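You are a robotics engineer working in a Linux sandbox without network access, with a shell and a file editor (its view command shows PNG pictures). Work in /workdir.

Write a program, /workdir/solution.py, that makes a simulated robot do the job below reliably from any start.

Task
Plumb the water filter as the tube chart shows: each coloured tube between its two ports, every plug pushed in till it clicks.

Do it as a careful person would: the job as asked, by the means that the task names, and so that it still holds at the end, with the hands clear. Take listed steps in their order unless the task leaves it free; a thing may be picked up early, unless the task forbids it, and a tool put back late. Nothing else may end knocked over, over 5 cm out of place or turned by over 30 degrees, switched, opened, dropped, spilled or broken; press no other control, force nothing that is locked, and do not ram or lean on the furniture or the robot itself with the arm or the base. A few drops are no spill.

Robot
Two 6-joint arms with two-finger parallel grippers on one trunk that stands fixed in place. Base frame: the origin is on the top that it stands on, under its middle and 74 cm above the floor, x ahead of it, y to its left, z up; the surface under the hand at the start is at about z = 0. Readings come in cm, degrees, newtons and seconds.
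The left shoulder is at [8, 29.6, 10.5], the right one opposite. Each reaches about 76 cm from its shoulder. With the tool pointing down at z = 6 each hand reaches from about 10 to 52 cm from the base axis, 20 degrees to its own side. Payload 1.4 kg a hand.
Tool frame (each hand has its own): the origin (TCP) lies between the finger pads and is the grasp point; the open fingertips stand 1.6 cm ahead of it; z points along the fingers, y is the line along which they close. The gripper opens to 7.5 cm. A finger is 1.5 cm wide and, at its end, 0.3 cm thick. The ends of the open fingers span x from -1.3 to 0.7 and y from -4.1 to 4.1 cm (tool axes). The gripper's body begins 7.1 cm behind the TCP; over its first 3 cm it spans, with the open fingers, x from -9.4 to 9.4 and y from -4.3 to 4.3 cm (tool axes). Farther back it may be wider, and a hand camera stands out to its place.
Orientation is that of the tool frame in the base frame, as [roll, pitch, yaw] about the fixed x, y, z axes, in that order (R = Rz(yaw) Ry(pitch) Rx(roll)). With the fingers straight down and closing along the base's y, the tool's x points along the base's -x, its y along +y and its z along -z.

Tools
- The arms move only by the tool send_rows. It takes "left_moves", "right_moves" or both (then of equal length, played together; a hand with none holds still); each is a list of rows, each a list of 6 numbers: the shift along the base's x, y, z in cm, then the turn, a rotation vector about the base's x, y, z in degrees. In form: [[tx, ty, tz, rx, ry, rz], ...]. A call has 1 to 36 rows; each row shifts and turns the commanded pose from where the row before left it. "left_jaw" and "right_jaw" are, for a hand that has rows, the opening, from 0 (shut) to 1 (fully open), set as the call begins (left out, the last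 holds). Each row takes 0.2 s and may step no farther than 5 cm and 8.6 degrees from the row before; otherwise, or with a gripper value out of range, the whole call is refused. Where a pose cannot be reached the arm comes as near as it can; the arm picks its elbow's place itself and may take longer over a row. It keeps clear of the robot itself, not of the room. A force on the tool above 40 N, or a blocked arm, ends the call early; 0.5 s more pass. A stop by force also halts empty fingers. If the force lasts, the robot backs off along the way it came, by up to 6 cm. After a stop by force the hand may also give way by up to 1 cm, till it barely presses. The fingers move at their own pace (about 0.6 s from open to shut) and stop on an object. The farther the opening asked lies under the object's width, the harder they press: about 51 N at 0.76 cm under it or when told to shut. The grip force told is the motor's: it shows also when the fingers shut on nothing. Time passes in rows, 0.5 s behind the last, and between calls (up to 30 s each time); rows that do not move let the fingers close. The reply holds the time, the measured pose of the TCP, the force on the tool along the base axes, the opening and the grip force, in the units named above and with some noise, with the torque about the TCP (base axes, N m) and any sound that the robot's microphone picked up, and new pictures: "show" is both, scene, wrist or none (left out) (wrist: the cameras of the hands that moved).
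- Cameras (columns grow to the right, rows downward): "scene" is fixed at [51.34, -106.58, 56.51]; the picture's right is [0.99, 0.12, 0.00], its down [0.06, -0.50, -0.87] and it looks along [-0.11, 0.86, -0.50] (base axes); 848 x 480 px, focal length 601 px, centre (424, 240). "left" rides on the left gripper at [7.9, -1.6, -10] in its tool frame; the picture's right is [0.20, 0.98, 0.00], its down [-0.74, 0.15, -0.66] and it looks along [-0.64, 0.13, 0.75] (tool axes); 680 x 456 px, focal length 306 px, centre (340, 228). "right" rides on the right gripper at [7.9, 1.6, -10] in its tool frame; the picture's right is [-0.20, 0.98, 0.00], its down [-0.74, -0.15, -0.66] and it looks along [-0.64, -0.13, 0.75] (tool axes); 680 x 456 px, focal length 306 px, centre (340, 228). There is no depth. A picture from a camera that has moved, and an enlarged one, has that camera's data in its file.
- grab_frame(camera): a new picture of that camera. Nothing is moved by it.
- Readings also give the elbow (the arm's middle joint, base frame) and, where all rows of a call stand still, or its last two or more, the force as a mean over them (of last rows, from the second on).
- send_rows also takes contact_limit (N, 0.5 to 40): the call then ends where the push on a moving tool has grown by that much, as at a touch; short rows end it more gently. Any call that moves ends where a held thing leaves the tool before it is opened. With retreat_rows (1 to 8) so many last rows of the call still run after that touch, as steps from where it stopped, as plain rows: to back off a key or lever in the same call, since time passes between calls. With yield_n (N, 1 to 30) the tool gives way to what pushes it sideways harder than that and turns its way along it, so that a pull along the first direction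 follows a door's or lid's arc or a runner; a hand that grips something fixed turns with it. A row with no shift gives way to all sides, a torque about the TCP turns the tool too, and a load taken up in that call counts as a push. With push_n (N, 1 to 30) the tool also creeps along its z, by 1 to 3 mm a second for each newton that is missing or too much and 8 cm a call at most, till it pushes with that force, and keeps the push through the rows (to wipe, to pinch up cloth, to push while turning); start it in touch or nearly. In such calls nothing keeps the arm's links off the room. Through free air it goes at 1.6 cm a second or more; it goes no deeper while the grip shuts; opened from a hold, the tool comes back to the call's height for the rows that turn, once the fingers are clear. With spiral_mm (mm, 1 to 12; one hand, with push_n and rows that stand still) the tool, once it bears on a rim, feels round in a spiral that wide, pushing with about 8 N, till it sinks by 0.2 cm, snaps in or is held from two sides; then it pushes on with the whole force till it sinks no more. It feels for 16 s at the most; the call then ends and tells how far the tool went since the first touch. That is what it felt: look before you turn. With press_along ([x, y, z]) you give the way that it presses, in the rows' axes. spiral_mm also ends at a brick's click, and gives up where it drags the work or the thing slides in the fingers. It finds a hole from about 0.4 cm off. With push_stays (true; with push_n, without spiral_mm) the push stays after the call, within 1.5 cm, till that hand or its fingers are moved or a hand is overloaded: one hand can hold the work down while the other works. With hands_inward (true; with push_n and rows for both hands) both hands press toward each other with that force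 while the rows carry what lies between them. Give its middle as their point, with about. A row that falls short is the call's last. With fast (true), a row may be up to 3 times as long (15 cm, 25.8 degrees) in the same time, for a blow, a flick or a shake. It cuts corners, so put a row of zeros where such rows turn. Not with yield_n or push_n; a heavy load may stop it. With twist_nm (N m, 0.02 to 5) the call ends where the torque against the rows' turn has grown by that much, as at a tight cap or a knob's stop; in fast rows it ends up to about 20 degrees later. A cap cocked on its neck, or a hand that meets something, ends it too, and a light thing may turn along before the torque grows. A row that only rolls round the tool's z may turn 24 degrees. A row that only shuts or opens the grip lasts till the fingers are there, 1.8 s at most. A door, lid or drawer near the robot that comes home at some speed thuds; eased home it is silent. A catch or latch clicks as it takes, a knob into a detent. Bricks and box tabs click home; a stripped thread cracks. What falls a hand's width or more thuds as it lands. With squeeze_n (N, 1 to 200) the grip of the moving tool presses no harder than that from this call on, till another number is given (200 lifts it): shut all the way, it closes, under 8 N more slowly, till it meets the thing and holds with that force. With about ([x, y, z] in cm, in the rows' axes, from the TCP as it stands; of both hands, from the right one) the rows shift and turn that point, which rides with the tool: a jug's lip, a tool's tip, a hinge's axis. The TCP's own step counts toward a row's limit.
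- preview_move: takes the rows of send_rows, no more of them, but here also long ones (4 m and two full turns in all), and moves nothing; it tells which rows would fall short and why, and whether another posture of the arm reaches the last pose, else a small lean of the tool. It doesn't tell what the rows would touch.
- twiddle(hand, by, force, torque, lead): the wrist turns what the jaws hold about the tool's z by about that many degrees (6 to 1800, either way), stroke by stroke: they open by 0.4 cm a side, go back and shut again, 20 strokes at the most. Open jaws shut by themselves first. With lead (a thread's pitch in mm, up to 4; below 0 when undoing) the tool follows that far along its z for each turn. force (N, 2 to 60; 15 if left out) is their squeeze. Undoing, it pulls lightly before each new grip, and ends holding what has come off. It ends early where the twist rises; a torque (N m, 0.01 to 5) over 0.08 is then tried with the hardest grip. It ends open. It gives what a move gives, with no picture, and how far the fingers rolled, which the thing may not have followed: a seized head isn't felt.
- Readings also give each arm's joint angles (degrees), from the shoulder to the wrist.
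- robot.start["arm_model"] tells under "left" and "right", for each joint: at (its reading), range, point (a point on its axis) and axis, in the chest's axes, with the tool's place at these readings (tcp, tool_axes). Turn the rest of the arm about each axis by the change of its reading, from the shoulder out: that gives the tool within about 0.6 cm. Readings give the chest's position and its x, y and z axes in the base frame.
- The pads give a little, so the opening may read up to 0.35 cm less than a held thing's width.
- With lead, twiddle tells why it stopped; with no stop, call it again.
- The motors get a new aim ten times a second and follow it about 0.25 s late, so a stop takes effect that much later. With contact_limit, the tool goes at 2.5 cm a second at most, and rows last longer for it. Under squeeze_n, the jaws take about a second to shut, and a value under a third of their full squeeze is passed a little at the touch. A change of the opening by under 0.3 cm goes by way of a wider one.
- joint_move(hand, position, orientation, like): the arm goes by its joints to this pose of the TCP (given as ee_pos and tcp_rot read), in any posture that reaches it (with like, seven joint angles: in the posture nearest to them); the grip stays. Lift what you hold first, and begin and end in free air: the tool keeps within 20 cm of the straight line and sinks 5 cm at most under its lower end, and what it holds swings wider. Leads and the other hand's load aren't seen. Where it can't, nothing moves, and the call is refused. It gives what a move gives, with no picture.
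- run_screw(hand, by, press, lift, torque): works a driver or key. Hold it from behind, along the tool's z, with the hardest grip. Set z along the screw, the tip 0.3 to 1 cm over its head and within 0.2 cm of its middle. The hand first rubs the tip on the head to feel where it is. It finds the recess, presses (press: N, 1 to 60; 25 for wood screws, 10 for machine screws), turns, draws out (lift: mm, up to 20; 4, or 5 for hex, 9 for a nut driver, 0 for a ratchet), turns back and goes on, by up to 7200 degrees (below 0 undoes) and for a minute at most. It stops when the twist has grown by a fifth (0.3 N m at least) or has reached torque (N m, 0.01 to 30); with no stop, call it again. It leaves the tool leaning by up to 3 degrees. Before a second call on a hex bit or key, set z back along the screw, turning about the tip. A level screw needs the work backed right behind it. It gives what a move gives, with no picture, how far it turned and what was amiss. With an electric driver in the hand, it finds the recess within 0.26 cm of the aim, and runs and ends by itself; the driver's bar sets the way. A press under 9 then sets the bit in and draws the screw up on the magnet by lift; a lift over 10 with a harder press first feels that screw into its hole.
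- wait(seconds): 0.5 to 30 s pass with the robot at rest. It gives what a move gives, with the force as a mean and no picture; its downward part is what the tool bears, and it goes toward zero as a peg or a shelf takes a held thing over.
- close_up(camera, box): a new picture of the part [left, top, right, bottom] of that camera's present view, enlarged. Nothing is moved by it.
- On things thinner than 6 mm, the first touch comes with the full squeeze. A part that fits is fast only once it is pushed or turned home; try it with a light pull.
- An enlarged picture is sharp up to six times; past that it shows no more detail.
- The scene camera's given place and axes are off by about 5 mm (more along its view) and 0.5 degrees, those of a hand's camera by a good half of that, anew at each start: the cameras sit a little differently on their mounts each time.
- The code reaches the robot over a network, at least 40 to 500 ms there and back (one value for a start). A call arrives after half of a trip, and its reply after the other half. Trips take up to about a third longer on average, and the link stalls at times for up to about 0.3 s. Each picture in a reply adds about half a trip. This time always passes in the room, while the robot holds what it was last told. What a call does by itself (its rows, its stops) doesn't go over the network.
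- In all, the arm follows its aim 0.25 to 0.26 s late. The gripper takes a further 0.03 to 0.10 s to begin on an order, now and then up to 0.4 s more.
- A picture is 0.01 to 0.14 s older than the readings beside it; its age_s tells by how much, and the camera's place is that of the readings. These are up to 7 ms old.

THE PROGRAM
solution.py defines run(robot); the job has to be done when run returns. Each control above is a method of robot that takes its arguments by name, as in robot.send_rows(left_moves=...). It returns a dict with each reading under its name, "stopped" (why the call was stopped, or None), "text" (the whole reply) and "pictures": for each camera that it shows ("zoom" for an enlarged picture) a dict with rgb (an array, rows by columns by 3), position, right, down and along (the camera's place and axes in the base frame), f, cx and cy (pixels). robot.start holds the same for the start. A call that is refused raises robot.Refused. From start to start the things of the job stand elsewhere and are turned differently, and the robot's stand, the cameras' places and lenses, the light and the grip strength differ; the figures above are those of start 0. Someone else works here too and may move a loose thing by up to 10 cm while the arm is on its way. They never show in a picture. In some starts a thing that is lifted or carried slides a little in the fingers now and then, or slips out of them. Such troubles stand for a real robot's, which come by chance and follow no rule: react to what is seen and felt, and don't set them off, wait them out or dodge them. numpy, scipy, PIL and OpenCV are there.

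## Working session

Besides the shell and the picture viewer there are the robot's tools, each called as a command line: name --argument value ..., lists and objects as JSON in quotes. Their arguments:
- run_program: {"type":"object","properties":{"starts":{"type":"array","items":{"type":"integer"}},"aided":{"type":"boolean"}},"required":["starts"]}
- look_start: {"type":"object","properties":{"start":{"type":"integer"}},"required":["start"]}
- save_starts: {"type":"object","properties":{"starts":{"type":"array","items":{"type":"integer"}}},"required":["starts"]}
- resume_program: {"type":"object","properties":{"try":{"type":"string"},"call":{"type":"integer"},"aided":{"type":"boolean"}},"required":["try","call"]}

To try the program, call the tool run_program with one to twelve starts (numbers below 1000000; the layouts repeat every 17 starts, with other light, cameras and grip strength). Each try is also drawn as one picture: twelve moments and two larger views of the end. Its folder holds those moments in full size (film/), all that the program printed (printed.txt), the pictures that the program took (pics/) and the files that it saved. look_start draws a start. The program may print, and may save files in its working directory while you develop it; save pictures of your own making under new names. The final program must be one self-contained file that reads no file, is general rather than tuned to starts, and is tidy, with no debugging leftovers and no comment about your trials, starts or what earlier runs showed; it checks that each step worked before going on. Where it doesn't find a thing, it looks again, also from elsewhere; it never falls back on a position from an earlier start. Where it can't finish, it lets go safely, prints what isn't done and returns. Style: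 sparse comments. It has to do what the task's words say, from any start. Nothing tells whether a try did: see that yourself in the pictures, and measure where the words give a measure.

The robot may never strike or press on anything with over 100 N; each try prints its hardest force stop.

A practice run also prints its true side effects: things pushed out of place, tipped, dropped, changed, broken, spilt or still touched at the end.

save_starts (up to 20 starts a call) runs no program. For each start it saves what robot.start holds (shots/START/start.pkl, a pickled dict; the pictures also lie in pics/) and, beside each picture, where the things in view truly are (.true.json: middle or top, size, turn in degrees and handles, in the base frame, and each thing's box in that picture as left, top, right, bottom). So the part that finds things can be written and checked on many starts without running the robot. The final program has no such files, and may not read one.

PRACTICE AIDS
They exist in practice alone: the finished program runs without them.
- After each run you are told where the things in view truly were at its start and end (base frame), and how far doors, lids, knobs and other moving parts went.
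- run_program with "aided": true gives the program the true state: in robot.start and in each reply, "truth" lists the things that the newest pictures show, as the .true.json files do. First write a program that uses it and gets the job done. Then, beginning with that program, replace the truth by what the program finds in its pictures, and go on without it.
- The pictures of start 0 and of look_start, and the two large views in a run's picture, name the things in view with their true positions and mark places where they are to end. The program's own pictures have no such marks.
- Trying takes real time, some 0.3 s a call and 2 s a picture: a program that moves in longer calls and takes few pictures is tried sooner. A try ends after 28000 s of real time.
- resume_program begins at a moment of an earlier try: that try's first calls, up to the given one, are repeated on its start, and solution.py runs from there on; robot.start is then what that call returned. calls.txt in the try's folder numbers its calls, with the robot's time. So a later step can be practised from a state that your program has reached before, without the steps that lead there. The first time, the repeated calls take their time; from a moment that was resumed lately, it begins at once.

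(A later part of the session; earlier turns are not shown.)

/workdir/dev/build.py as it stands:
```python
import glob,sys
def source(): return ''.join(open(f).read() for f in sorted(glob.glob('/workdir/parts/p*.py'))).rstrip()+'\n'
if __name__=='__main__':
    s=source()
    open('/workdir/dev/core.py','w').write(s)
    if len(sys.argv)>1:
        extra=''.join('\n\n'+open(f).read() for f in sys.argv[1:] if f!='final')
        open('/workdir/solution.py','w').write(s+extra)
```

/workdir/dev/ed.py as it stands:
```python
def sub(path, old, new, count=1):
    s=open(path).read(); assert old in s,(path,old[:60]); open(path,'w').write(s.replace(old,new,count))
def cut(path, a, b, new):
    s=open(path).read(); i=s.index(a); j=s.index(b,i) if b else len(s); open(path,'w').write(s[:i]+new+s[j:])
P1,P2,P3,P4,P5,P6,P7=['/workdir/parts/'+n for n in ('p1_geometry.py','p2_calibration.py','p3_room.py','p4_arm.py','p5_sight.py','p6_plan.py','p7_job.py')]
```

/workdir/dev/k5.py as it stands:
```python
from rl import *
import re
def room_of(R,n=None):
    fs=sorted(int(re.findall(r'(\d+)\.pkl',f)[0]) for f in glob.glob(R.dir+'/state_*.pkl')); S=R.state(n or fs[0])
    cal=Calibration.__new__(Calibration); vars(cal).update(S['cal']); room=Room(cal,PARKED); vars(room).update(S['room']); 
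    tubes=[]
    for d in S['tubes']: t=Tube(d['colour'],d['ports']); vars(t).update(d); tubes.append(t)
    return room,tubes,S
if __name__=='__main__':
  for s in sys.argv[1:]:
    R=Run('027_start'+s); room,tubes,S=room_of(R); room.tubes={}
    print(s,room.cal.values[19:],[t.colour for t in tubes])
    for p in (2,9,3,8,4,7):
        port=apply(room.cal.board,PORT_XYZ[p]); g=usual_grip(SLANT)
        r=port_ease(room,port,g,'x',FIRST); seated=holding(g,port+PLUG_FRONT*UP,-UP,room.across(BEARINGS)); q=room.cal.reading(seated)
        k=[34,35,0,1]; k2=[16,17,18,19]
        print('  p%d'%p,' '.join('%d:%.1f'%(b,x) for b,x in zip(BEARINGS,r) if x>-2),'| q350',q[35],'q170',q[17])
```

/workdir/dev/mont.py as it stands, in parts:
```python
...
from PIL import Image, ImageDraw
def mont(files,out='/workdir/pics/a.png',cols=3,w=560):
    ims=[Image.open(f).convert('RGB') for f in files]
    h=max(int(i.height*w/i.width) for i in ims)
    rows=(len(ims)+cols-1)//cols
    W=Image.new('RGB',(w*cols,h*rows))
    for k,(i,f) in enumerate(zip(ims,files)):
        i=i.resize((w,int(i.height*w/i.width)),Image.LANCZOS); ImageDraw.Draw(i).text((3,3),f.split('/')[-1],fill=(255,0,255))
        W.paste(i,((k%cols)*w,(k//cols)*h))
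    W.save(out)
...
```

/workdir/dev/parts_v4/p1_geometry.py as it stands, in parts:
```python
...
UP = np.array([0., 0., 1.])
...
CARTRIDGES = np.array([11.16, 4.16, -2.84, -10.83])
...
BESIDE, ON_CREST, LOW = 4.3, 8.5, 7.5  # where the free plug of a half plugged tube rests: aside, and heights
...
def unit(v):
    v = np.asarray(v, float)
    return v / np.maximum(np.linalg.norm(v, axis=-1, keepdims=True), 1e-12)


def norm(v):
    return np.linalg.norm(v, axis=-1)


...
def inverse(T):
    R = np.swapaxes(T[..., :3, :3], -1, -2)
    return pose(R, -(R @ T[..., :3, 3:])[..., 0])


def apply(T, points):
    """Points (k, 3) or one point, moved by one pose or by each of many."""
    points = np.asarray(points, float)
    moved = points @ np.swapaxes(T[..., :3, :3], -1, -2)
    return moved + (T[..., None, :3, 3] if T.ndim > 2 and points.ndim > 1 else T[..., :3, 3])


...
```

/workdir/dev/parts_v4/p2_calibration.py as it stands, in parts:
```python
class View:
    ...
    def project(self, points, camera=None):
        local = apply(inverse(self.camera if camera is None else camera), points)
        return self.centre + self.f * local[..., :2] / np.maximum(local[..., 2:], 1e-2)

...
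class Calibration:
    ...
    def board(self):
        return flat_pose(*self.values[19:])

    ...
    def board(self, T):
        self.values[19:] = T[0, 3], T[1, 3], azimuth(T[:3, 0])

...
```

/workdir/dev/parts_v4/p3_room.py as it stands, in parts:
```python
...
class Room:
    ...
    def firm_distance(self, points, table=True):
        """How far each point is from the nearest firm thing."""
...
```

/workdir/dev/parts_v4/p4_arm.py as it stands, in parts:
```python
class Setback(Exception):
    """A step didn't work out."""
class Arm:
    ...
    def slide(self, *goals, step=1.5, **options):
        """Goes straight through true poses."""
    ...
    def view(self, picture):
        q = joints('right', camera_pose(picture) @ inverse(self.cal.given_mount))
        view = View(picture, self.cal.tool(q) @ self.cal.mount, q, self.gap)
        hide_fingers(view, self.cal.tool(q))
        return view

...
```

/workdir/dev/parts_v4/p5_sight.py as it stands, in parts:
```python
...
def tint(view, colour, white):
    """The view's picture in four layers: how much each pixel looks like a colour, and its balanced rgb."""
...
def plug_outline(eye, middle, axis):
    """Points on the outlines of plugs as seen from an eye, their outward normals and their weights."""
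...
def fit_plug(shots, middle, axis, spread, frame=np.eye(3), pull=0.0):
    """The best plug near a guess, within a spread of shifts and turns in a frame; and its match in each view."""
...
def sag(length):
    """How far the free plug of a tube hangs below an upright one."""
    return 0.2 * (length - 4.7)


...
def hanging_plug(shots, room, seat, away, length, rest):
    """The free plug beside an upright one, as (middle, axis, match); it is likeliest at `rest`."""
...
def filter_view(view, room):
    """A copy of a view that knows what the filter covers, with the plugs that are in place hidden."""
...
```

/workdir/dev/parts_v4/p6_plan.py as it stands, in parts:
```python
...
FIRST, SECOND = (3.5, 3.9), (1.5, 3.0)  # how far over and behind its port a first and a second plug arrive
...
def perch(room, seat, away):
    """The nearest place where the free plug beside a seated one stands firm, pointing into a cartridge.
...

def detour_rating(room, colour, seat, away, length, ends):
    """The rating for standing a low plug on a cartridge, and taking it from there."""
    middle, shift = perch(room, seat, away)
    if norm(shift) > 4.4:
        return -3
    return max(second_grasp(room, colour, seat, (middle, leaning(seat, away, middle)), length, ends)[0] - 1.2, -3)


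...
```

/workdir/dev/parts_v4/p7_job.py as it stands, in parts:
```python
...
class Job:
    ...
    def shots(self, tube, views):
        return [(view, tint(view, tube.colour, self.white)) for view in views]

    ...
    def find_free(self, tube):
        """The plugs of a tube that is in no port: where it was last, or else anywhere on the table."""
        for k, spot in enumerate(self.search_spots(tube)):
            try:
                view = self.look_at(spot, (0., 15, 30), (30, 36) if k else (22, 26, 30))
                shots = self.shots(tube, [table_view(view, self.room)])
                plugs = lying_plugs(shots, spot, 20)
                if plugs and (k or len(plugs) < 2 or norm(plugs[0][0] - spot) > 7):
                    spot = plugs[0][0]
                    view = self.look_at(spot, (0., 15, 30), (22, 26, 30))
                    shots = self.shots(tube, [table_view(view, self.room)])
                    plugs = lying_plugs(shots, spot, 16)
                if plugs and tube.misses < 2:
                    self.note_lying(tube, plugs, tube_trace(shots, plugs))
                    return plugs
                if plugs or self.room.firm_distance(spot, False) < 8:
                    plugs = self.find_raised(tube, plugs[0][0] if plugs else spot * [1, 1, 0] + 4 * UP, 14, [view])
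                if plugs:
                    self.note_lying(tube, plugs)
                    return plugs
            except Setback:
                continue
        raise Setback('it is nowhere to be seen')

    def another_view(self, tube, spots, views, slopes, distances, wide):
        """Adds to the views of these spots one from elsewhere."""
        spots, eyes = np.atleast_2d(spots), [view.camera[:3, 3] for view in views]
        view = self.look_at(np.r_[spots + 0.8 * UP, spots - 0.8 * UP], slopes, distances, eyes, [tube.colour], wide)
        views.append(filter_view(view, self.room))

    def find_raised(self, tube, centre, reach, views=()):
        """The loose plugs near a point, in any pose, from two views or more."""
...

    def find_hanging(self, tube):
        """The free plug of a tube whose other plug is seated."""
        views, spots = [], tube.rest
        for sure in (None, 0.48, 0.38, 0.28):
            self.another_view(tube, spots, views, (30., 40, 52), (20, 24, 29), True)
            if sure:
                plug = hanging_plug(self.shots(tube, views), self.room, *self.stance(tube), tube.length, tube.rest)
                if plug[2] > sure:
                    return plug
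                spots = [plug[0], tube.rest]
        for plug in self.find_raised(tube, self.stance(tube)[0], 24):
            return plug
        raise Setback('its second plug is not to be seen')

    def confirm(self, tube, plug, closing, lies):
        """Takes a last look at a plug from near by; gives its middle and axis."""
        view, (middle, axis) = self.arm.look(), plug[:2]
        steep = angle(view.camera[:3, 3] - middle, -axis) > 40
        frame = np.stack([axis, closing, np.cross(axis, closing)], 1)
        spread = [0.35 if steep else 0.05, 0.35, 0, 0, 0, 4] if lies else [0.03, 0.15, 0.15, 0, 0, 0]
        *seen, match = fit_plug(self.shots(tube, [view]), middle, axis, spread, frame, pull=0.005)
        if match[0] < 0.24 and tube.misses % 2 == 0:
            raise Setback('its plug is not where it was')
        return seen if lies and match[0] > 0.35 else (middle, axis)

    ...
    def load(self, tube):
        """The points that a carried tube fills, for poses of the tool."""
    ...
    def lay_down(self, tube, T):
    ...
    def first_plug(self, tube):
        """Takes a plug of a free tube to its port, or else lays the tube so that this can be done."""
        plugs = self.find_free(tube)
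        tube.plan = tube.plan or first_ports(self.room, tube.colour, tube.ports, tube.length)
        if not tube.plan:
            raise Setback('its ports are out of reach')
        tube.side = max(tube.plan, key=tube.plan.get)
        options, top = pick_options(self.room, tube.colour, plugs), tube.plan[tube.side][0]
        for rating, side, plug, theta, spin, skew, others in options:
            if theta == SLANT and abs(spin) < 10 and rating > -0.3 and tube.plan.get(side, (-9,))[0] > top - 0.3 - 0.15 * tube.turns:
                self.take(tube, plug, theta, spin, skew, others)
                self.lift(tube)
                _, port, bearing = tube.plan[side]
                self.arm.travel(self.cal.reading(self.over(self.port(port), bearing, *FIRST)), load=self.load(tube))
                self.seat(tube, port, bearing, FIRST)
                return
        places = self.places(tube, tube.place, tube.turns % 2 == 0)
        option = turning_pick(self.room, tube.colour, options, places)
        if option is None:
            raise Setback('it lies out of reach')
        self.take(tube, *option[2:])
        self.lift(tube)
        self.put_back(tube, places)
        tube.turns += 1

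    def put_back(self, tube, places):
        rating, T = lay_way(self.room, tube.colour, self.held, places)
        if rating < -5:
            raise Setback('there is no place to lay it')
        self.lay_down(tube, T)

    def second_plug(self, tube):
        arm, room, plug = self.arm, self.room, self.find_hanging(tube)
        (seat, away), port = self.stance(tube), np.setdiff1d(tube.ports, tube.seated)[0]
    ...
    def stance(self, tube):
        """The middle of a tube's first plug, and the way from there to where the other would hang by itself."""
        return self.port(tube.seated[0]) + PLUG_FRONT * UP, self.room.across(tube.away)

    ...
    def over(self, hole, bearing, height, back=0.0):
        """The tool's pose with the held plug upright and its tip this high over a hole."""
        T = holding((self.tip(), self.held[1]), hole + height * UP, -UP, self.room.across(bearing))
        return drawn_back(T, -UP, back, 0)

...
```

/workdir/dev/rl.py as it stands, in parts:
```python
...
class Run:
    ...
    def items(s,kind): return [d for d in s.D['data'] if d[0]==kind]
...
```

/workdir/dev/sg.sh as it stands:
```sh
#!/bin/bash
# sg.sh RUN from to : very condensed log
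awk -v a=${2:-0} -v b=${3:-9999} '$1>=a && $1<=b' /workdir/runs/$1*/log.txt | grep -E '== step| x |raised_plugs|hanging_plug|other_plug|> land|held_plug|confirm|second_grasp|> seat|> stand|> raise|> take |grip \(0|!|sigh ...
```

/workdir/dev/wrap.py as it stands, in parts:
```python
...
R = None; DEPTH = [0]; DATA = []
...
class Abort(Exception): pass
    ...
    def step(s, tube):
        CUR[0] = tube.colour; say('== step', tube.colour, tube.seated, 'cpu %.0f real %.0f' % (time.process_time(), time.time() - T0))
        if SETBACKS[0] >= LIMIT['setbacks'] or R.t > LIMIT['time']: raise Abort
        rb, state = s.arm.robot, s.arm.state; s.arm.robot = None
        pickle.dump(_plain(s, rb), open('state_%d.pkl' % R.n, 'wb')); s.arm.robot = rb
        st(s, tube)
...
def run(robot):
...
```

```bash
cd /workdir/dev; export OMP_NUM_THREADS=1 OPENBLAS_NUM_THREADS=1; cat > e12b.py <<'EOF'
from ed import *
sub(P7,"""                if plugs or self.room.firm_distance(spot, False) < 8:
                    plugs = self.find_raised(tube, plugs[0][0] if plugs else spot * [1, 1, 0] + 4 * UP, 14, [view])
                if plugs:
""","""                if plugs or self.room.firm_distance(spot, False) < 8:
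                    raised = self.find_raised(tube, plugs[0][0] if plugs else spot * [1, 1, 0] + 4 * UP, 14, [view])
                    plugs = [next((flat for flat in plugs if norm(flat[0] - plug[0]) < 0.6), plug) for plug in raised]
                if plugs:
""")
sub(P7,"""        self.put_back(tube, places)
        tube.turns += 1
""","""        self.put_back(tube, places)
        tube.turns, tube.misses = tube.turns + 1, 0
""")
sub(P7,"""            raise Setback('there is no place to lay it')
        self.lay_down(tube, T)
""","""            raise Setback('there is no place to lay it')
        self.lay_down(tube, T)
        if tube.turns > 1:
            self.room.mishaps.append(T)
""")
cut(P7,"    def find_hanging(self, tube):","    def confirm(",'''    def find_hanging(self, tube):
        """The free plug of a tube whose other plug is seated: where it should rest, or else where it may have fallen."""
        (seat, away), doubtful = self.stance(tube), []
        others = [rest for rest in other_rests(self.room, seat, away, tube.length) if norm(rest - tube.rest) > 1.2]
        for rest in (tube.rest, *others):
            views, spots = [], rest
            for sure in (None, 0.48, 0.45):
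                self.another_view(tube, spots, views, (30., 40, 52), (20, 24, 29), True)
                if sure:
                    plug = hanging_plug(self.shots(tube, views), self.room, seat, away, tube.length, rest)
                    if plug[2] > sure:
                        return plug
                    if plug[2] < 0.35:
                        break
                    doubtful.append(plug)
                    spots = plug[0]
        if doubtful and tube.misses % 2 == 0:
            return max(doubtful, key=lambda plug: plug[2])
        for plug in self.find_raised(tube, seat, 24):
            return plug
        raise Setback('its second plug is not to be seen')

''')
sub(P6,"def detour_rating(",'''def other_rests(room, seat, away, length):
    """The places where it may be instead: on either side of the nearest cartridge, or on it."""
    x, y, z = apply(inverse(room.cal.board), seat + BESIDE * away)
    crest = CARTRIDGES[abs(CARTRIDGES - y).argmin()]
    beside = [(x, crest + side * np.sign(y - crest), z - sag(length)) for side in (3.1, -3.1)]
    return [*apply(room.cal.board, beside), perch(room, seat, away)[0]]


def detour_rating(''')
EOF
python3 e12b.py; cat > x_fall.py <<'EOF'
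me=json.load(open('/workdir/dev/plan.json'))[os.getcwd().split('start')[-1]]
tube=[t for t in job.tubes if t.colour=='black'][0]
for t in job.tubes[:job.tubes.index(tube)]:
    while len(t.seated)<2 and t.misses<3: job.step(t)
land,other=job.land,job.other_plug
def bad_land(tube,hole,bearing,shift):
    arm=job.arm; off=job.cal.board[:3,1]*me['fall']
    arm.slide(job.over(hole+shift+off,bearing,FIRST[0]),job.over(hole+shift+off,bearing,2.6),step=1,rest=5)
    arm.slide(job.over(hole+shift+off,bearing,0.5),job.over(hole,bearing,0.7),step=0.5)
job.land=bad_land; job.other_plug=lambda tube,rest=None: rest*[1,1,0]
fp=first_ports
G=run.__globals__
def only4(room,colour,ports,length):
    p=fp(room,colour,ports,length); q={k:v for k,v in p.items() if v[1]==4}
    return q or p
G['first_ports']=only4
for _ in range(12):
    if len(tube.seated)<2 and tube.misses<5: job.step(tube)
EOF
python3 - <<'EOF'
import json
json.dump({'83':dict(order=['green','black'],exec='x_fall.py',fall=-2.6),'70':dict(order=['black'],exec='x_fall.py',fall=-2.6),'80':dict(order=['green','black'],exec='x_fall.py',fall=3.2),
'74':dict(order=['black'],exec='x_fall.py',fall=-2.6),'75':dict(order=['blue','black'],exec='x_fall.py',fall=-2.8),'71':dict(order=['blue','black'],exec='x_fall.py',fall=2.8)},open('plan.json','w'))
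EOF
python3 build.py wrap.py; grep plumbing_order ../runs/033*/log.txt | cut -c1-120
```

```text
../runs/033_start68/log.txt:  16   35  < plumbing_order  = (blue black green yellow orange red)  [35.5s]
../runs/033_start70/log.txt:  16   34  < plumbing_order  = (red orange yellow green black blue)  [41.3s]
../runs/033_start71/log.txt:  16   34  < plumbing_order  = (blue black green yellow orange red)  [31.5s]
../runs/033_start72/log.txt:  16   34  < plumbing_order  = (red orange yellow green black blue)  [34.8s]
../runs/033_start73/log.txt:  16   33  < plumbing_order  = (red orange yellow green black blue)  [47.2s]
../runs/033_start74/log.txt:  16   36  < plumbing_order  = (green black blue yellow orange red)  [16.1s]
../runs/033_start75/log.txt:  16   37  < plumbing_order  = (blue black green yellow orange red)  [27.8s]
../runs/033_start80/log.txt:  16   39  < plumbing_order  = (red orange yellow green black blue)  [38.6s]
../runs/033_start81/log.txt:  16   35  < plumbing_order  = (black blue green yellow orange red)  [17.6s]
../runs/033_start82/log.txt:  16   35  < plumbing_order  = (red orange yellow green black blue)  [41.9s]
../runs/033_start83/log.txt:  16   34  < plumbing_order  = (red orange yellow green black blue)  [37.0s]
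../runs/033_start84/log.txt:  16   37  < plumbing_order  = (red orange yellow green black blue)  [41.8s]
```

run_program --starts '[83,70,80,74,75,71]' --aided true

```text
start 83: the program ran to its end; ended at 350 s after 170 calls; force stops 0; side effects: none; picture: runs/034_start83/film.png
truly, at the start (base frame, cm): red tube middle [36.7, -67.0, 0.4]; red tube plug middle [33.5, -58.3, 0.8], turned 8.0 degrees; red tube plug middle [38.7, -57.9, 0.8], turned 179.0 degrees; orange tube middle [53.9, 9.9, 0.4]; orange tube plug middle [50.4, 0.5, 0.8], turned 164.0 degrees; orange tube plug middle [55.5, -0.1, 0.8], turned 5.0 degrees; yellow tube middle [13.3, -51.9, 0.4]; yellow tube plug middle [15.5, -42.0, 0.8], turned -23.0 degrees; yellow tube plug middle [20.1, -44.5, 0.8], turned 148.0 degrees; green tube middle [19.4, 8.4, 0.4]; green tube plug middle [19.7, -1.9, 0.8], turned -169.0 degrees; green tube plug middle [24.7, -0.4, 0.8], turned 23.0 degrees; blue tube middle [35.1, 4.9, 0.5]; blue tube plug middle [36.6, -2.3, 0.8], turned -151.0 degrees; blue tube plug middle [41.0, 0.5, 0.8], turned 37.0 degrees; black tube middle [49.9, -66.3, 0.4]
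truly, at the end (base frame, cm): red tube middle [36.7, -67.0, 0.4]; red tube plug middle [38.7, -57.9, 0.8], turned 179.0 degrees; orange tube middle [53.9, 9.9, 0.4]; orange tube plug middle [50.4, 0.5, 0.8], turned 164.0 degrees; orange tube plug middle [55.5, -0.1, 0.8], turned 5.0 degrees; yellow tube middle [13.3, -51.9, 0.4]; yellow tube plug middle [20.1, -44.5, 0.8], turned 148.0 degrees; green tube middle [38.5, -35.7, 15.8]; green tube plug middle [29.9, -32.2, 6.9], turned -129.0 degrees; green tube plug middle [46.9, -39.8, 6.9], turned -129.0 degrees; blue tube middle [35.1, 4.9, 0.5]; blue tube plug middle [36.6, -2.3, 0.8], turned -151.0 degrees; blue tube plug middle [41.0, 0.5, 0.8], turned 37.0 degrees; black tube middle [38.7, -42.0, 15.8]; black tube plug middle [47.1, -46.4, 6.9], turned 42.0 degrees; black tube plug middle [30.0, -38.3, 6.9], turned 41.0 degrees
green tube: the hand was stopped
All tubes are plugged in.
time 350 calls 170 cpu 43 real 607 mem 232

start 70: the program ran to its end; ended at 218 s after 101 calls; force stops 0; side effects: none; picture: runs/034_start70/film.png
truly, at the start (base frame, cm): red tube middle [38.3, -61.5, 0.4]; red tube plug middle [33.8, -53.3, 0.8], turned 16.0 degrees; red tube plug middle [38.9, -52.2, 0.8], turned -172.0 degrees; orange tube middle [46.1, 9.3, 0.4]; orange tube plug middle [44.4, -0.7, 0.8], turned 175.0 degrees; orange tube plug middle [49.5, -0.2, 0.8], turned 16.0 degrees; yellow tube middle [18.7, -61.7, 0.4]; yellow tube plug middle [15.3, -52.2, 0.8], turned 10.0 degrees; yellow tube plug middle [20.4, -51.7, 0.8], turned -179.0 degrees; green tube middle [21.2, 10.5, 0.4]; blue tube middle [34.9, 6.3, 0.5]; blue tube plug middle [32.6, -0.7, 0.8], turned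 178.0 degrees; blue tube plug middle [37.8, -0.4, 0.8], turned 6.0 degrees; black tube middle [53.3, -59.7, 0.4]; black tube plug middle [51.9, -49.5, 0.8], turned -2.0 degrees; black tube plug middle [57.1, -50.2, 0.8], turned 169.0 degrees
truly, at the end (base frame, cm): red tube middle [38.3, -61.5, 0.4]; red tube plug middle [33.8, -53.3, 0.8], turned 16.0 degrees; red tube plug middle [38.9, -52.2, 0.8], turned -172.0 degrees; orange tube middle [46.1, 9.3, 0.4]; yellow tube middle [18.7, -61.7, 0.4]; yellow tube plug middle [15.1, -52.2, 0.8], turned 43.0 degrees; yellow tube plug middle [20.4, -51.8, 0.8], turned -175.0 degrees; green tube middle [21.2, 10.5, 0.4]; green tube plug middle [17.5, 0.9, 0.8], turned 168.0 degrees; blue tube middle [34.9, 6.3, 0.5]; blue tube plug middle [32.6, -0.7, 0.8], turned 178.0 degrees; blue tube plug middle [37.8, -0.4, 0.8], turned 6.0 degrees; black tube middle [32.9, -39.9, 15.8]; black tube plug middle [24.9, -34.9, 6.9], turned -92.0 degrees; black tube plug middle [41.2, -44.4, 7.0], turned -94.0 degrees; water filter unit middle [33.9, -26.4, 3.0], turned -94.0 degrees
All tubes are plugged in.
time 218 calls 101 cpu 34 real 388 mem 224

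start 80: the program ran to its end; ended at 461 s after 191 calls; force stops 0; side effects: none; picture: runs/034_start80/film.png
truly, at the start (base frame, cm): red tube middle [38.8, -61.3, 0.4]; red tube plug middle [35.1, -52.9, 0.8], turned 11.0 degrees; red tube plug middle [39.4, -52.2, 0.8], turned -171.0 degrees; orange tube middle [44.9, 11.9, 0.4]; orange tube plug middle [46.3, 1.9, 0.8], turned -168.0 degrees; orange tube plug middle [51.1, 3.9, 0.8], turned 34.0 degrees; yellow tube middle [13.8, -53.3, 0.4]; yellow tube plug middle [17.7, -44.0, 0.8], turned 168.0 degrees; green tube middle [20.3, 8.1, 0.4]; green tube plug middle [19.3, -2.1, 0.8], turned -176.0 degrees; green tube plug middle [24.5, -1.3, 0.8], turned 15.0 degrees; blue tube middle [32.7, 4.4, 0.5]; blue tube plug middle [32.5, -2.9, 0.8], turned -164.0 degrees; blue tube plug middle [37.4, -1.1, 0.8], turned 24.0 degrees; black tube middle [50.6, -62.3, 0.6]; black tube plug middle [51.0, -52.4, 0.8], turned -57.0 degrees
truly, at the end (base frame, cm): red tube middle [38.8, -61.3, 0.4]; red tube plug middle [35.1, -52.9, 0.8], turned 11.0 degrees; red tube plug middle [39.4, -52.2, 0.8], turned -171.0 degrees; orange tube middle [44.9, 11.9, 0.4]; orange tube plug middle [46.3, 1.9, 0.8], turned -168.0 degrees; orange tube plug middle [51.1, 3.9, 0.8], turned 34.0 degrees; yellow tube middle [13.8, -53.3, 0.4]; yellow tube plug middle [12.5, -43.3, 0.8], turned -3.0 degrees; yellow tube plug middle [17.7, -44.0, 0.8], turned 168.0 degrees; green tube middle [36.8, -35.6, 15.8]; green tube plug middle [45.1, -39.4, 6.9], turned 97.0 degrees; green tube plug middle [28.5, -30.8, 6.9], turned 117.0 degrees; blue tube middle [32.7, 4.4, 0.5]; blue tube plug middle [32.5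, -2.9, 0.8], turned -164.0 degrees; blue tube plug middle [37.4, -1.1, 0.8], turned 24.0 degrees; black tube middle [36.5, -41.7, 15.8]
All tubes are plugged in.
time 461 calls 191 cpu 46 real 827 mem 233

start 74: the program ran to its end; ended at 231 s after 91 calls; force stops 0; side effects: none; picture: runs/034_start74/film.png
truly, at the start (base frame, cm): red tube middle [63.7, -44.1, 0.4]; red tube plug middle [57.8, -36.9, 0.8], turned 27.0 degrees; red tube plug middle [62.5, -34.9, 0.8], turned -161.0 degrees; orange tube middle [19.0, 16.0, 0.4]; orange tube plug middle [27.2, 10.1, 0.8], turned -122.0 degrees; orange tube plug middle [29.0, 14.9, 0.8], turned 80.0 degrees; yellow tube middle [57.5, -49.3, 0.4]; yellow tube plug middle [49.5, -43.2, 0.8], turned 42.0 degrees; yellow tube plug middle [53.6, -40.0, 0.8], turned -147.0 degrees; green tube middle [9.6, 2.0, 0.6]; green tube plug middle [4.9, -7.0, 0.7], turned 168.0 degrees; green tube plug middle [9.4, -8.1, 0.7], turned 165.0 degrees; blue tube middle [13.3, 2.4, 0.8]; blue tube plug middle [20.0, -0.7, 0.8], turned 60.0 degrees; blue tube plug middle [20.2, 4.7, 0.8], turned 90.0 degrees; black tube middle [74.6, -31.2, 0.4]
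truly, at the end (base frame, cm): red tube middle [63.7, -44.1, 0.4]; red tube plug middle [57.8, -36.9, 0.8], turned 27.0 degrees; red tube plug middle [62.5, -34.9, 0.8], turned -161.0 degrees; orange tube middle [19.0, 16.0, 0.4]; orange tube plug middle [27.2, 10.1, 0.8], turned -122.0 degrees; orange tube plug middle [29.0, 14.9, 0.8], turned 80.0 degrees; yellow tube middle [57.5, -49.3, 0.4]; yellow tube plug middle [49.5, -43.2, 0.8], turned 42.0 degrees; yellow tube plug middle [53.6, -40.0, 0.8], turned -147.0 degrees; green tube middle [9.6, 2.0, 0.6]; green tube plug middle [4.9, -7.0, 0.7], turned 168.0 degrees; green tube plug middle [9.4, -8.1, 0.7], turned 165.0 degrees; blue tube middle [13.3, 2.4, 0.8]; blue tube plug middle [20.0, -0.7, 0.8], turned 60.0 degrees; blue tube plug middle [20.2, 4.7, 0.8], turned 90.0 degrees; black tube middle [51.3, -22.0, 15.8]
All tubes are plugged in.
time 231 calls 91 cpu 26 real 346 mem 231

start 75: the program ran to its end; ended at 786 s after 314 calls; force stops 0; side effects: none; picture: runs/034_start75/film.png
truly, at the start (base frame, cm): red tube middle [66.7, -41.0, 0.4]; red tube plug middle [58.7, -36.1, 0.8], turned 46.0 degrees; red tube plug middle [62.6, -32.6, 0.8], turned -142.0 degrees; orange tube middle [21.3, 21.0, 0.4]; orange tube plug middle [27.0, 12.6, 0.8], turned -141.0 degrees; orange tube plug middle [30.4, 16.5, 0.8], turned 60.0 degrees; yellow tube middle [61.2, -48.3, 0.4]; yellow tube plug middle [51.6, -45.1, 0.8], turned 61.0 degrees; yellow tube plug middle [54.5, -40.7, 0.8], turned -128.0 degrees; green tube middle [4.8, 9.8, 0.4]; green tube plug middle [8.6, 0.3, 0.8], turned -149.0 degrees; green tube plug middle [12.7, 3.4, 0.8], turned 43.0 degrees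; blue tube middle [15.0, 10.3, 0.5]; black tube middle [75.0, -34.0, 0.4]; black tube plug middle [67.7, -26.8, 0.8], turned 36.0 degrees; black tube plug middle [72.1, -24.2, 0.8], turned -154.0 degrees
truly, at the end (base frame, cm): red tube middle [66.7, -41.0, 0.4]; red tube plug middle [58.7, -36.1, 0.8], turned 46.0 degrees; red tube plug middle [62.6, -32.6, 0.8], turned -142.0 degrees; orange tube middle [21.3, 21.0, 0.4]; orange tube plug middle [27.0, 12.6, 0.8], turned -141.0 degrees; orange tube plug middle [30.4, 16.5, 0.8], turned 60.0 degrees; yellow tube middle [61.2, -48.3, 0.4]; yellow tube plug middle [51.6, -45.1, 0.8], turned 61.0 degrees; yellow tube plug middle [54.5, -40.7, 0.8], turned -128.0 degrees; green tube middle [4.8, 9.8, 0.4]; green tube plug middle [8.6, 0.3, 0.8], turned -149.0 degrees; blue tube middle [54.6, -21.2, 2.6]; blue tube plug middle [49.1, -19.6, 3.3], turned -113.0 degrees; blue tube plug middle [47.2, -19.4, 1.9], turned -105.0 degrees; black tube middle [40.8, -29.0, 15.8]; black tube plug middle [31.6, -31.2, 6.9], turned -80.0 degrees
black tube: the hand was stopped
black tube: the fingers missed its plug
black tube: its plug is not where it was
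blue tube: a plug has come out
Not done: the blue tube is not plugged into TAP
time 786 calls 314 cpu 68 real 1224 mem 234

start 71: the program ran to its end; ended at 570 s after 253 calls; force stops 0; side effects: none; picture: runs/034_start71/film.png
truly, at the start (base frame, cm): red tube middle [65.0, -42.4, 0.4]; red tube plug middle [57.7, -36.6, 0.8], turned 39.0 degrees; red tube plug middle [61.9, -33.6, 0.8], turned -149.0 degrees; orange tube middle [24.5, 25.5, 0.4]; orange tube plug middle [26.4, 15.6, 0.8], turned -165.0 degrees; orange tube plug middle [31.0, 17.9, 0.8], turned 37.0 degrees; yellow tube middle [55.7, -52.8, 0.4]; yellow tube plug middle [48.7, -45.5, 0.8], turned 33.0 degrees; yellow tube plug middle [53.3, -43.0, 0.8], turned -156.0 degrees; green tube middle [6.7, 6.1, 0.4]; green tube plug middle [9.6, -3.8, 0.8], turned -154.0 degrees; green tube plug middle [14.0, -1.1, 0.8], turned 37.0 degrees; blue tube middle [16.1, 10.8, 0.5]; blue tube plug middle [19.8, 4.5, 0.8], turned -133.0 degrees; blue tube plug middle [23.0, 8.6, 0.8], turned 55.0 degrees; black tube middle [75.1, -32.0, 0.4]
truly, at the end (base frame, cm): red tube middle [65.0, -42.4, 0.4]; red tube plug middle [57.7, -36.6, 0.8], turned 39.0 degrees; red tube plug middle [61.9, -33.6, 0.8], turned -149.0 degrees; orange tube middle [24.5, 25.5, 0.4]; orange tube plug middle [26.4, 15.6, 0.8], turned -165.0 degrees; orange tube plug middle [31.0, 17.9, 0.8], turned 37.0 degrees; yellow tube middle [55.7, -52.8, 0.4]; yellow tube plug middle [48.7, -45.5, 0.8], turned 33.0 degrees; yellow tube plug middle [53.3, -43.0, 0.8], turned -156.0 degrees; green tube middle [6.7, 6.1, 0.4]; green tube plug middle [9.6, -3.8, 0.8], turned -154.0 degrees; green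 tube plug middle [14.0, -1.1, 0.8], turned 37.0 degrees; blue tube middle [41.9, -33.1, 13.7]; blue tube plug middle [45.3, -32.9, 6.9], turned 110.0 degrees; blue tube plug middle [38.5, -32.7, 6.9], turned 111.0 degrees; black tube middle [45.2, -27.9, 15.8]
black tube: it hangs out of reach
black tube: it hangs out of reach
black tube: its second plug is out of reach
black tube: it hangs out of reach
All tubes are plugged in.
time 570 calls 253 cpu 64 real 865 mem 234
```

```bash
cd /workdir/dev; for s in 83 70 80 74; do echo "=== $s"; n=$(grep "== step black \[np" ../runs/034_start$s/log.txt | head -1 | awk '{print $1}'); W=130 ./sg.sh 034_start$s $n 9999 | grep -vE "sight_hole|held_plug"; done
```

```text
=== 83
129 == step black [(4)]
133 < hanging_plug = ([32.4 -42.76 4.91] [-0.09 -0.02 -1. ] 0.37) 
135 < hanging_plug = ([32.36 -42.8 5.01] [-0.08 -0.01 -1. ] 0.38) 
139 < hanging_plug = ([32.19 -42.88 4.72] [-0.15 -0.02 -0.99] 0.49) 
139 second_grasp (0.20 -35.00 310.00 320.00)
139 > raise_plug
139 second_grasp (0.72 -40.00 330.00 310.00)
141 confirm ([32.32 -42.7 4.7 ] [-0.15 -0.02 -0.99] [0.36]) from ([32.19 -42.88 4.72] [-0.15 -0.02 -0.99]) 
145 < grip (0.15) = 0.54 
145 > stand (black ([32.68 -40.38 8.5 ] [-0.03 0.16 -0.99]))
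150 == step black [(4)]
154 < hanging_plug = ([32.87 -40.13 8.69] [-0.07 0.2 -0.98] 0.56) 
154 second_grasp (1.88 -45.00 250.00 310.00)
156 confirm ([32.92 -40.06 8.7 ] [-0.07 0.2 -0.98] [0.45]) from ([32.87 -40.13 8.69] [-0.07 0.2 -0.98]) 
158 < grip (0.00) = 1.30 
159 > seat (black 7 310.00 (1.50 3.00))
166 ! ['heard: snap'] F [-0.7, 0.2, 20.2] at [46.07, -47.17, 7.61]
=== 70
70 == step black [(7)]
74 < hanging_plug = ([37.01 -43.39 4.78] [0.21 0.08 -0.97] 0.58) [36.8, -44.1, 4.5]t12 [41.2, -44.4, 7.0]t2 
74 second_grasp (1.42 -45.00 160.00 320.00)
77 confirm ([36.94 -43.46 4.76] [0.21 0.08 -0.97] [0.52]) | [36.8, -44.1, 4.5]t12 [41.2, -44.4, 7.0]t2
82 < grip (0.00) = 1.31 
83 > seat (black 4 320.00 (1.50 3.00))
97 ! ['heard: snap'] F [0.2, -1.2, 21.1] at [23.59, -34.89, 7.68]
=== 80
143 == step black [(4)]
147 < hanging_plug = ([29.38 -40.27 8.31] [-0.09 0.05 -0.99] 0.32) 
151 < hanging_plug = ([30.01 -42.79 4.86] [-0.03 -0.1 -0.99] 0.36) [28.2, -36.9, 7.0]t0 
153 < hanging_plug = ([28.72 -40.99 7.76] [-0.03 0.01 -1. ] 0.36) 
157 < hanging_plug = ([30.59 -36.87 5.91] [-0.01 0.47 -0.88] 0.36) 
159 < hanging_plug = ([30.51 -36.85 5.64] [-0.04 0.39 -0.92] 0.42) [28.2, -36.9, 7.0]t0 
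159 second_grasp (-1.76 -40.00 0.00 180.00)
159 > raise_plug
159 second_grasp (0.32 -40.00 230.00 320.00)
161 confirm ([30.54 -36.99 5.57] [-0.04 0.39 -0.92] [0.4]) | [28.2, -36.9, 7.0]t0
163 < grip (0.15) = 0.54 
163 > stand (black ([30. -39.97 8.5 ] [-0.01 0.16 -0.99]))
169 == step black [(4)]
173 < hanging_plug = ([29.84 -40.5 8.24] [-0.05 0.03 -1. ] 0.59) 
173 second_grasp (2.10 -45.00 290.00 320.00)
175 confirm ([30.06 -40.35 8.23] [-0.05 0.03 -1. ] [0.63]) | [28.2, -36.9, 7.0]t0
179 < grip (0.00) = 1.29 
180 > seat (black 7 320.00 (1.50 3.00))
187 ! ['heard: snap'] F [-1.2, 0.6, 19.5] at [44.03, -48.22, 8.7]
=== 74
65 == step black [(4)]
69 < hanging_plug = ([50.19 -25.63 5.67] [0.05 -0.36 -0.93] 0.47) [42.2, -25.1, 6.9]t1 
71 < hanging_plug = ([50.22 -25.61 5.6 ] [0.05 -0.36 -0.93] 0.47) 
71 second_grasp (-0.81 -40.00 20.00 290.00)
74 confirm ([50.24 -25.34 5.5 ] [0.05 -0.36 -0.93] [0.41]) from ([50.22 -25.61 5.6 ] [0.05 -0.36 -0.93]) 
79 < grip (0.00) = 1.33 
80 > seat (black 7 290.00 (1.50 3.00))
87 ! ['heard: snap'] F [-1.6, -0.6, 19.9] at [59.67, -19.36, 8.33]
```

```bash
cd /workdir/dev; for s in 75 71; do echo "=== $s"; n=$(grep "== step black \[np" ../runs/034_start$s/log.txt | head -1 | awk '{print $1}'); W=110 ./sg.sh 034_start$s $n 9999 | grep -vE "sight_hole|held_plug" | sed 's/ from (.*//'; done
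```

```text
=== 75
129 == step black [(4)]
133 < hanging_plug = ([45. -30.16 5.77] [-0.01 -0.1 -1. ] 0.27) 
137 < hanging_plug = ([45.42 -30.62 5.02] [-0.02 -0.22 -0.98] 0.55) 
137 second_grasp (-8.53 -45.00 140.00 160.00)
137 > raise_plug
137 second_grasp (-0.14 -45.00 20.00 280.00)
140 confirm ([45.44 -30.73 5.04] [-0.02 -0.22 -0.98] [0.48])
141 ! stopped in row 7 (right hand): limit F [-3.7, -2.3, 2.1] at [43.16, -31.3, 12.76]
143 == step black [(4)]
147 < hanging_plug = ([45.84 -30.4 5.29] [0.06 -0.28 -0.96] 0.46) 
149 < hanging_plug = ([45.94 -30.39 5.39] [0.1 -0.28 -0.95] 0.45) 
153 < hanging_plug = ([42.04 -31.01 7.64] [-0.27 -0.35 -0.9 ] 0.32) 
157 < hanging_plug = ([45.67 -29.99 5.09] [0.05 -0.12 -0.99] 0.37) 
159 < hanging_plug = ([45.82 -30.01 4.9 ] [-0.01 -0.14 -0.99] 0.42) 
163 < raised_plugs = (([42.23 -30.2 4.01] [0.18 -0.03 0.98] 0.37)) 
165 < raised_plugs = (([34.34 -21.72 5.66] [0.64 -0.75 -0.17] 0.54) ([29.27 -22.24 9.34] [-0.85 -0.51 0.12] 0.
165 second_grasp (-3.41 -40.00 10.00 160.00)
165 > raise_plug
165 second_grasp (-2.87 -25.00 0.00 350.00)
167 confirm ([34.32 -21.67 5.41] [0.64 -0.75 -0.17] [0.2])
171 < grip (0.15) = 0.16 
177 == step black [(4)]
181 < hanging_plug = ([42.01 -28.49 8.2 ] [-0.24 0.03 -0.97] 0.38) 
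183 < hanging_plug = ([42.01 -28.43 8.34] [-0.17 -0.04 -0.98] 0.40) 
187 < hanging_plug = ([42.3 -31.18 6.22] [-0.32 -0.18 -0.93] 0.28) 
191 < hanging_plug = ([42.04 -31.26 6.07] [-0.33 -0.22 -0.92] 0.35) 
195 < hanging_plug = ([42.8 -30.26 8.5 ] [-0.16 -0.09 -0.98] 0.44) 
197 < hanging_plug = ([42.9 -30.18 8.74] [-0.15 -0.11 -0.98] 0.44) 
197 second_grasp (0.72 -45.00 90.00 160.00)
200 confirm ([42.88 -30.33 8.76] [-0.15 -0.11 -0.98] [0.11])
202 == step black [(4)]
206 < hanging_plug = ([45.64 -30.18 4.71] [0.03 -0.17 -0.99] 0.36) 
208 < hanging_plug = ([43.12 -29.62 8.58] [-0.11 -0.06 -0.99] 0.43) 
212 < hanging_plug = ([45.82 -30.45 5. ] [-0.02 -0.24 -0.97] 0.48) 
214 < hanging_plug = ([45.77 -30.03 4.64] [-0. -0.15 -0.99] 0.47) 
214 second_grasp (-8.54 -45.00 150.00 160.00)
214 > raise_plug
214 second_grasp (0.05 -40.00 20.00 290.00)
217 confirm ([45.69 -30.16 4.65] [-0. -0.15 -0.99] [0.45])
220 < grip (0.15) = 0.53 
220 > stand (black ([43.17 -28.75 8.5 ] [-0.11 -0.05 -0.99]))
226 ! ['right hand out of reach, approached as far as the arm can: row 7 (row 7: joint 4 at its end (1 is at t
226 == step black [(4)]
229 ! ['right hand out of reach, approached as far as the arm can: row 34 (row 34: joint 4 at its end (1 is at
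231 < hanging_plug = ([41.81 -28.27 7.93] [-0.23 -0.07 -0.97] 0.29) [31.6, -31.3, 6.9]t1 
235 < hanging_plug = ([44.91 -30.73 4.99] [0.04 -0.13 -0.99] 0.36) 
237 < hanging_plug = ([45.64 -30.39 5.14] [0.14 -0.19 -0.97] 0.38) [31.6, -31.3, 6.9]t1 [37.9, -32.1, 4.6]t7 
241 < hanging_plug = ([39.71 -32.96 5.18] [-0.48 -0.32 -0.82] 0.25) 
245 < raised_plugs = (([39.49 -32.6 5.9 ] [-0.25 -0.2 -0.95] 0.52) ([34.37 -14.98 5.42] [0.72 0.7 0.03] 0.40))
245 second_grasp (-2.84 -25.00 100.00 170.00)
245 > raise_plug
245 second_grasp (-0.27 -40.00 90.00 180.00)
247 confirm ([39.31 -32.63 5.95] [-0.25 -0.2 -0.95] [0.19])
252 < grip (0.15) = 0.50 
252 > stand (black ([37.62 -30.64 8.5 ] [-0.12 -0.03 -0.99]))
262 == step black [(4)]
266 < hanging_plug = ([39.3 -32.93 5.03] [-0.07 -0.2 -0.98] 0.39) 
268 < hanging_plug = ([39.38 -32.89 5.13] [-0.05 -0.21 -0.98] 0.42) 
272 < hanging_plug = ([39.39 -32.91 5.17] [-0.07 -0.22 -0.97] 0.60) 
272 second_grasp (-4.41 -20.00 140.00 170.00)
272 > raise_plug
272 second_grasp (0.15 -40.00 10.00 290.00)
275 confirm ([39.35 -32.88 5.16] [-0.07 -0.22 -0.97] [0.46]) | [31.6, -31.3, 6.9]t0 [37.5, -32.6, 4.7]t10
280 < grip (0.15) = 0.51 
280 > stand (black ([37.62 -30.64 8.5 ] [-0.12 -0.03 -0.99]))
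286 == step black [(4)]
290 < hanging_plug = ([38.02 -30.74 8.75] [-0.07 -0.03 -1. ] 0.65) [31.6, -31.3, 6.9]t0 [36.3, -30.5, 8.1]t4 
290 second_grasp (1.22 -45.00 90.00 170.00)
292 confirm ([38.09 -30.74 8.74] [-0.07 -0.03 -1. ] [0.55])
296 < grip (0.00) = 1.33 
297 > seat (black 7 170.00 (1.50 3.00))
310 ! ['heard: snap'] F [0.0, -0.8, 19.4] at [50.02, -25.98, 7.85]
=== 71
126 == step black [(4)]
130 < hanging_plug = ([37.45 -26.95 7.09] [-0.3 0.04 -0.95] 0.27) 
134 < hanging_plug = ([37.62 -29.17 8.68] [-0.3 -0.14 -0.94] 0.30) 
138 < hanging_plug = ([41.17 -31.25 4.83] [0.1 -0.31 -0.94] 0.25) 
142 < raised_plugs = (([41.91 -31.08 4.49] [0.66 0.74 0.14] 0.49) ([37.39 -26.94 6.18] [0.99 -0.09 0.09] 0.43)
142 second_grasp (-8.26 -40.00 90.00 170.00)
142 > raise_plug
142 second_grasp (-9.30 -40.00 20.00 100.00)
143 == step black [(4)]
147 < hanging_plug = ([37.34 -27.14 6.18] [-0.33 -0.06 -0.94] 0.28) 
151 < hanging_plug = ([37.31 -26.47 5.36] [-0.33 0.11 -0.94] 0.35) 
153 < hanging_plug = ([37.23 -26.48 5.52] [-0.34 0.08 -0.94] 0.38) 
157 < hanging_plug = ([36.89 -28.14 7.96] [-0.25 -0.04 -0.97] 0.33) 
161 < raised_plugs = (([37.28 -30.95 4.31] [0.18 -0.07 0.98] 0.48) ([29.88 -22.81 8.5 ] [0.85 -0.07 -0.52] 0.4
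161 second_grasp (-8.22 -40.00 140.00 170.00)
161 > raise_plug
161 second_grasp (-9.30 -40.00 130.00 160.00)
166 == step black [(4)]
170 < hanging_plug = ([34.34 -32.56 5.03] [-0.47 -0.27 -0.84] 0.28) 
174 < hanging_plug = ([40.52 -27.74 8.88] [0.16 0.02 -0.99] 0.34) 
178 < hanging_plug = ([41.28 -30.46 5.35] [0.13 -0.29 -0.95] 0.21) 
182 < hanging_plug = ([34.91 -32.41 5.05] [-0.45 -0.29 -0.85] 0.31) 
186 < raised_plugs = (([29.22 -20.95 9.51] [-0.59 -0.8 -0.08] 0.50) ([36.06 -31.64 5.89] [0.33 0.13 0.93] 0.48
186 second_grasp (-7.98 -40.00 90.00 170.00)
187 == step black [(4)]
191 < hanging_plug = ([35.07 -25.76 7.14] [-0.43 0.25 -0.87] 0.27) 
195 < hanging_plug = ([36.7 -27.1 4.77] [-0.41 -0.02 -0.91] 0.35) 
197 < hanging_plug = ([36.85 -26.99 4.85] [-0.36 0.04 -0.93] 0.38) 
201 < hanging_plug = ([38.98 -29. 8.09] [-0.18 -0.12 -0.98] 0.24) 
205 < hanging_plug = ([37.1 -28.43 8.27] [-0.24 -0.19 -0.95] 0.26) 
209 < raised_plugs = (([30.82 -18.08 6.14] [-0.75 -0.66 -0.06] 0.58) ([36.9 -31. 4.83] [0.78 0.23 0.58] 0.43))
209 second_grasp (-8.23 -40.00 90.00 170.00)
209 > raise_plug
209 second_grasp (-9.30 -40.00 90.00 180.00)
214 == step black [(4)]
218 < hanging_plug = ([38.71 -28.71 8.52] [-0.16 -0.08 -0.98] 0.26) 
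222 < hanging_plug = ([36.75 -26.81 4.62] [-0.42 0.02 -0.91] 0.39) 
224 < hanging_plug = ([36.65 -26.76 4.7 ] [-0.38 -0. -0.93] 0.37) 
228 < hanging_plug = ([37.34 -27.61 6.84] [-0.3 -0.11 -0.95] 0.30) 
232 < hanging_plug = ([37.47 -29.37 8.38] [-0.29 -0.1 -0.95] 0.39) 
234 < hanging_plug = ([37.45 -29.36 8.47] [-0.3 -0.11 -0.95] 0.37) 
234 second_grasp (0.23 -40.00 50.00 170.00)
237 confirm ([36.68 -27.07 4.65] [-0.42 0.02 -0.91] [0.29])
241 < grip (0.00) = 1.38 
242 > seat (black 7 170.00 (1.50 3.00))
249 ! ['heard: snap'] F [2.3, 1.0, 18.8] at [53.45, -24.12, 8.59]
```

```bash
cd /workdir/dev; export OMP_NUM_THREADS=1 OPENBLAS_NUM_THREADS=1; cat > u3.py <<'EOF'
from k5 import *
CASES={'83':(129,139,(32.3,-42.8,4.85),(-.1,-.02,-1)),'80':(143,159,(30.53,-36.9,5.6),(-.04,.39,-.92)),'74':(65,71,(50.2,-25.6,5.6),(.05,-.36,-.93)),
'75':(129,214,(45.7,-30.3,4.9),(0,-.18,-.98)),'71':(126,234,(36.7,-26.9,4.7),(-.4,0,-.92))}
def crop(v,p,half=5,size=200,ax=None):
    uv=v.project(np.array(p)); r=half*v.f/norm(np.array(p)-v.camera[:3,3]); k=size/2/r
    M=np.array([[k,0,size/2-k*(uv[0]-.5)],[0,k,size/2-k*(uv[1]-.5)]]); im=cv2.warpAffine(v.rgb,M,(size,size),flags=cv2.INTER_CUBIC)
    if ax is not None:
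        pts=plug_outline(v.camera[:3,3],np.array(p)[None],unit(ax)[None])[0][0]
        for q in (v.project(pts)-uv)*k+size/2: cv2.circle(im,tuple(np.int32(q)),0,(255,0,0),-1)
    return im
if __name__=='__main__':
    tiles=[]
    for s in sys.argv[1:]:
        a,b,p,ax=CASES[s]; R=Run('034_start'+s); room,tubes,S=room_of(R,a)
        for n in [n for n in R.vs if a<n<=b][:14]:
            v=R.view(n); fv=filter_view(v,room); m=fit_plug([(fv,tint(fv,'black',R.white))],np.array(p),unit(ax),[.15,.15,.15,3,3,3],pull=.006)
            im=crop(v,p,ax=ax); cv2.putText(im,'%s:%d %.2f'%(s,n,m[2][0]),(3,14),0,.5,(255,255,0),1); tiles.append(im)
    while len(tiles)%7: tiles.append(tiles[0]*0)
    cv2.imwrite('/workdir/pics/a.png',np.vstack([np.hstack(tiles[i:i+7]) for i in range(0,len(tiles),7)])[...,::-1])
EOF
python3 u3.py 83 80 75 71
```

```text
(no output)
```

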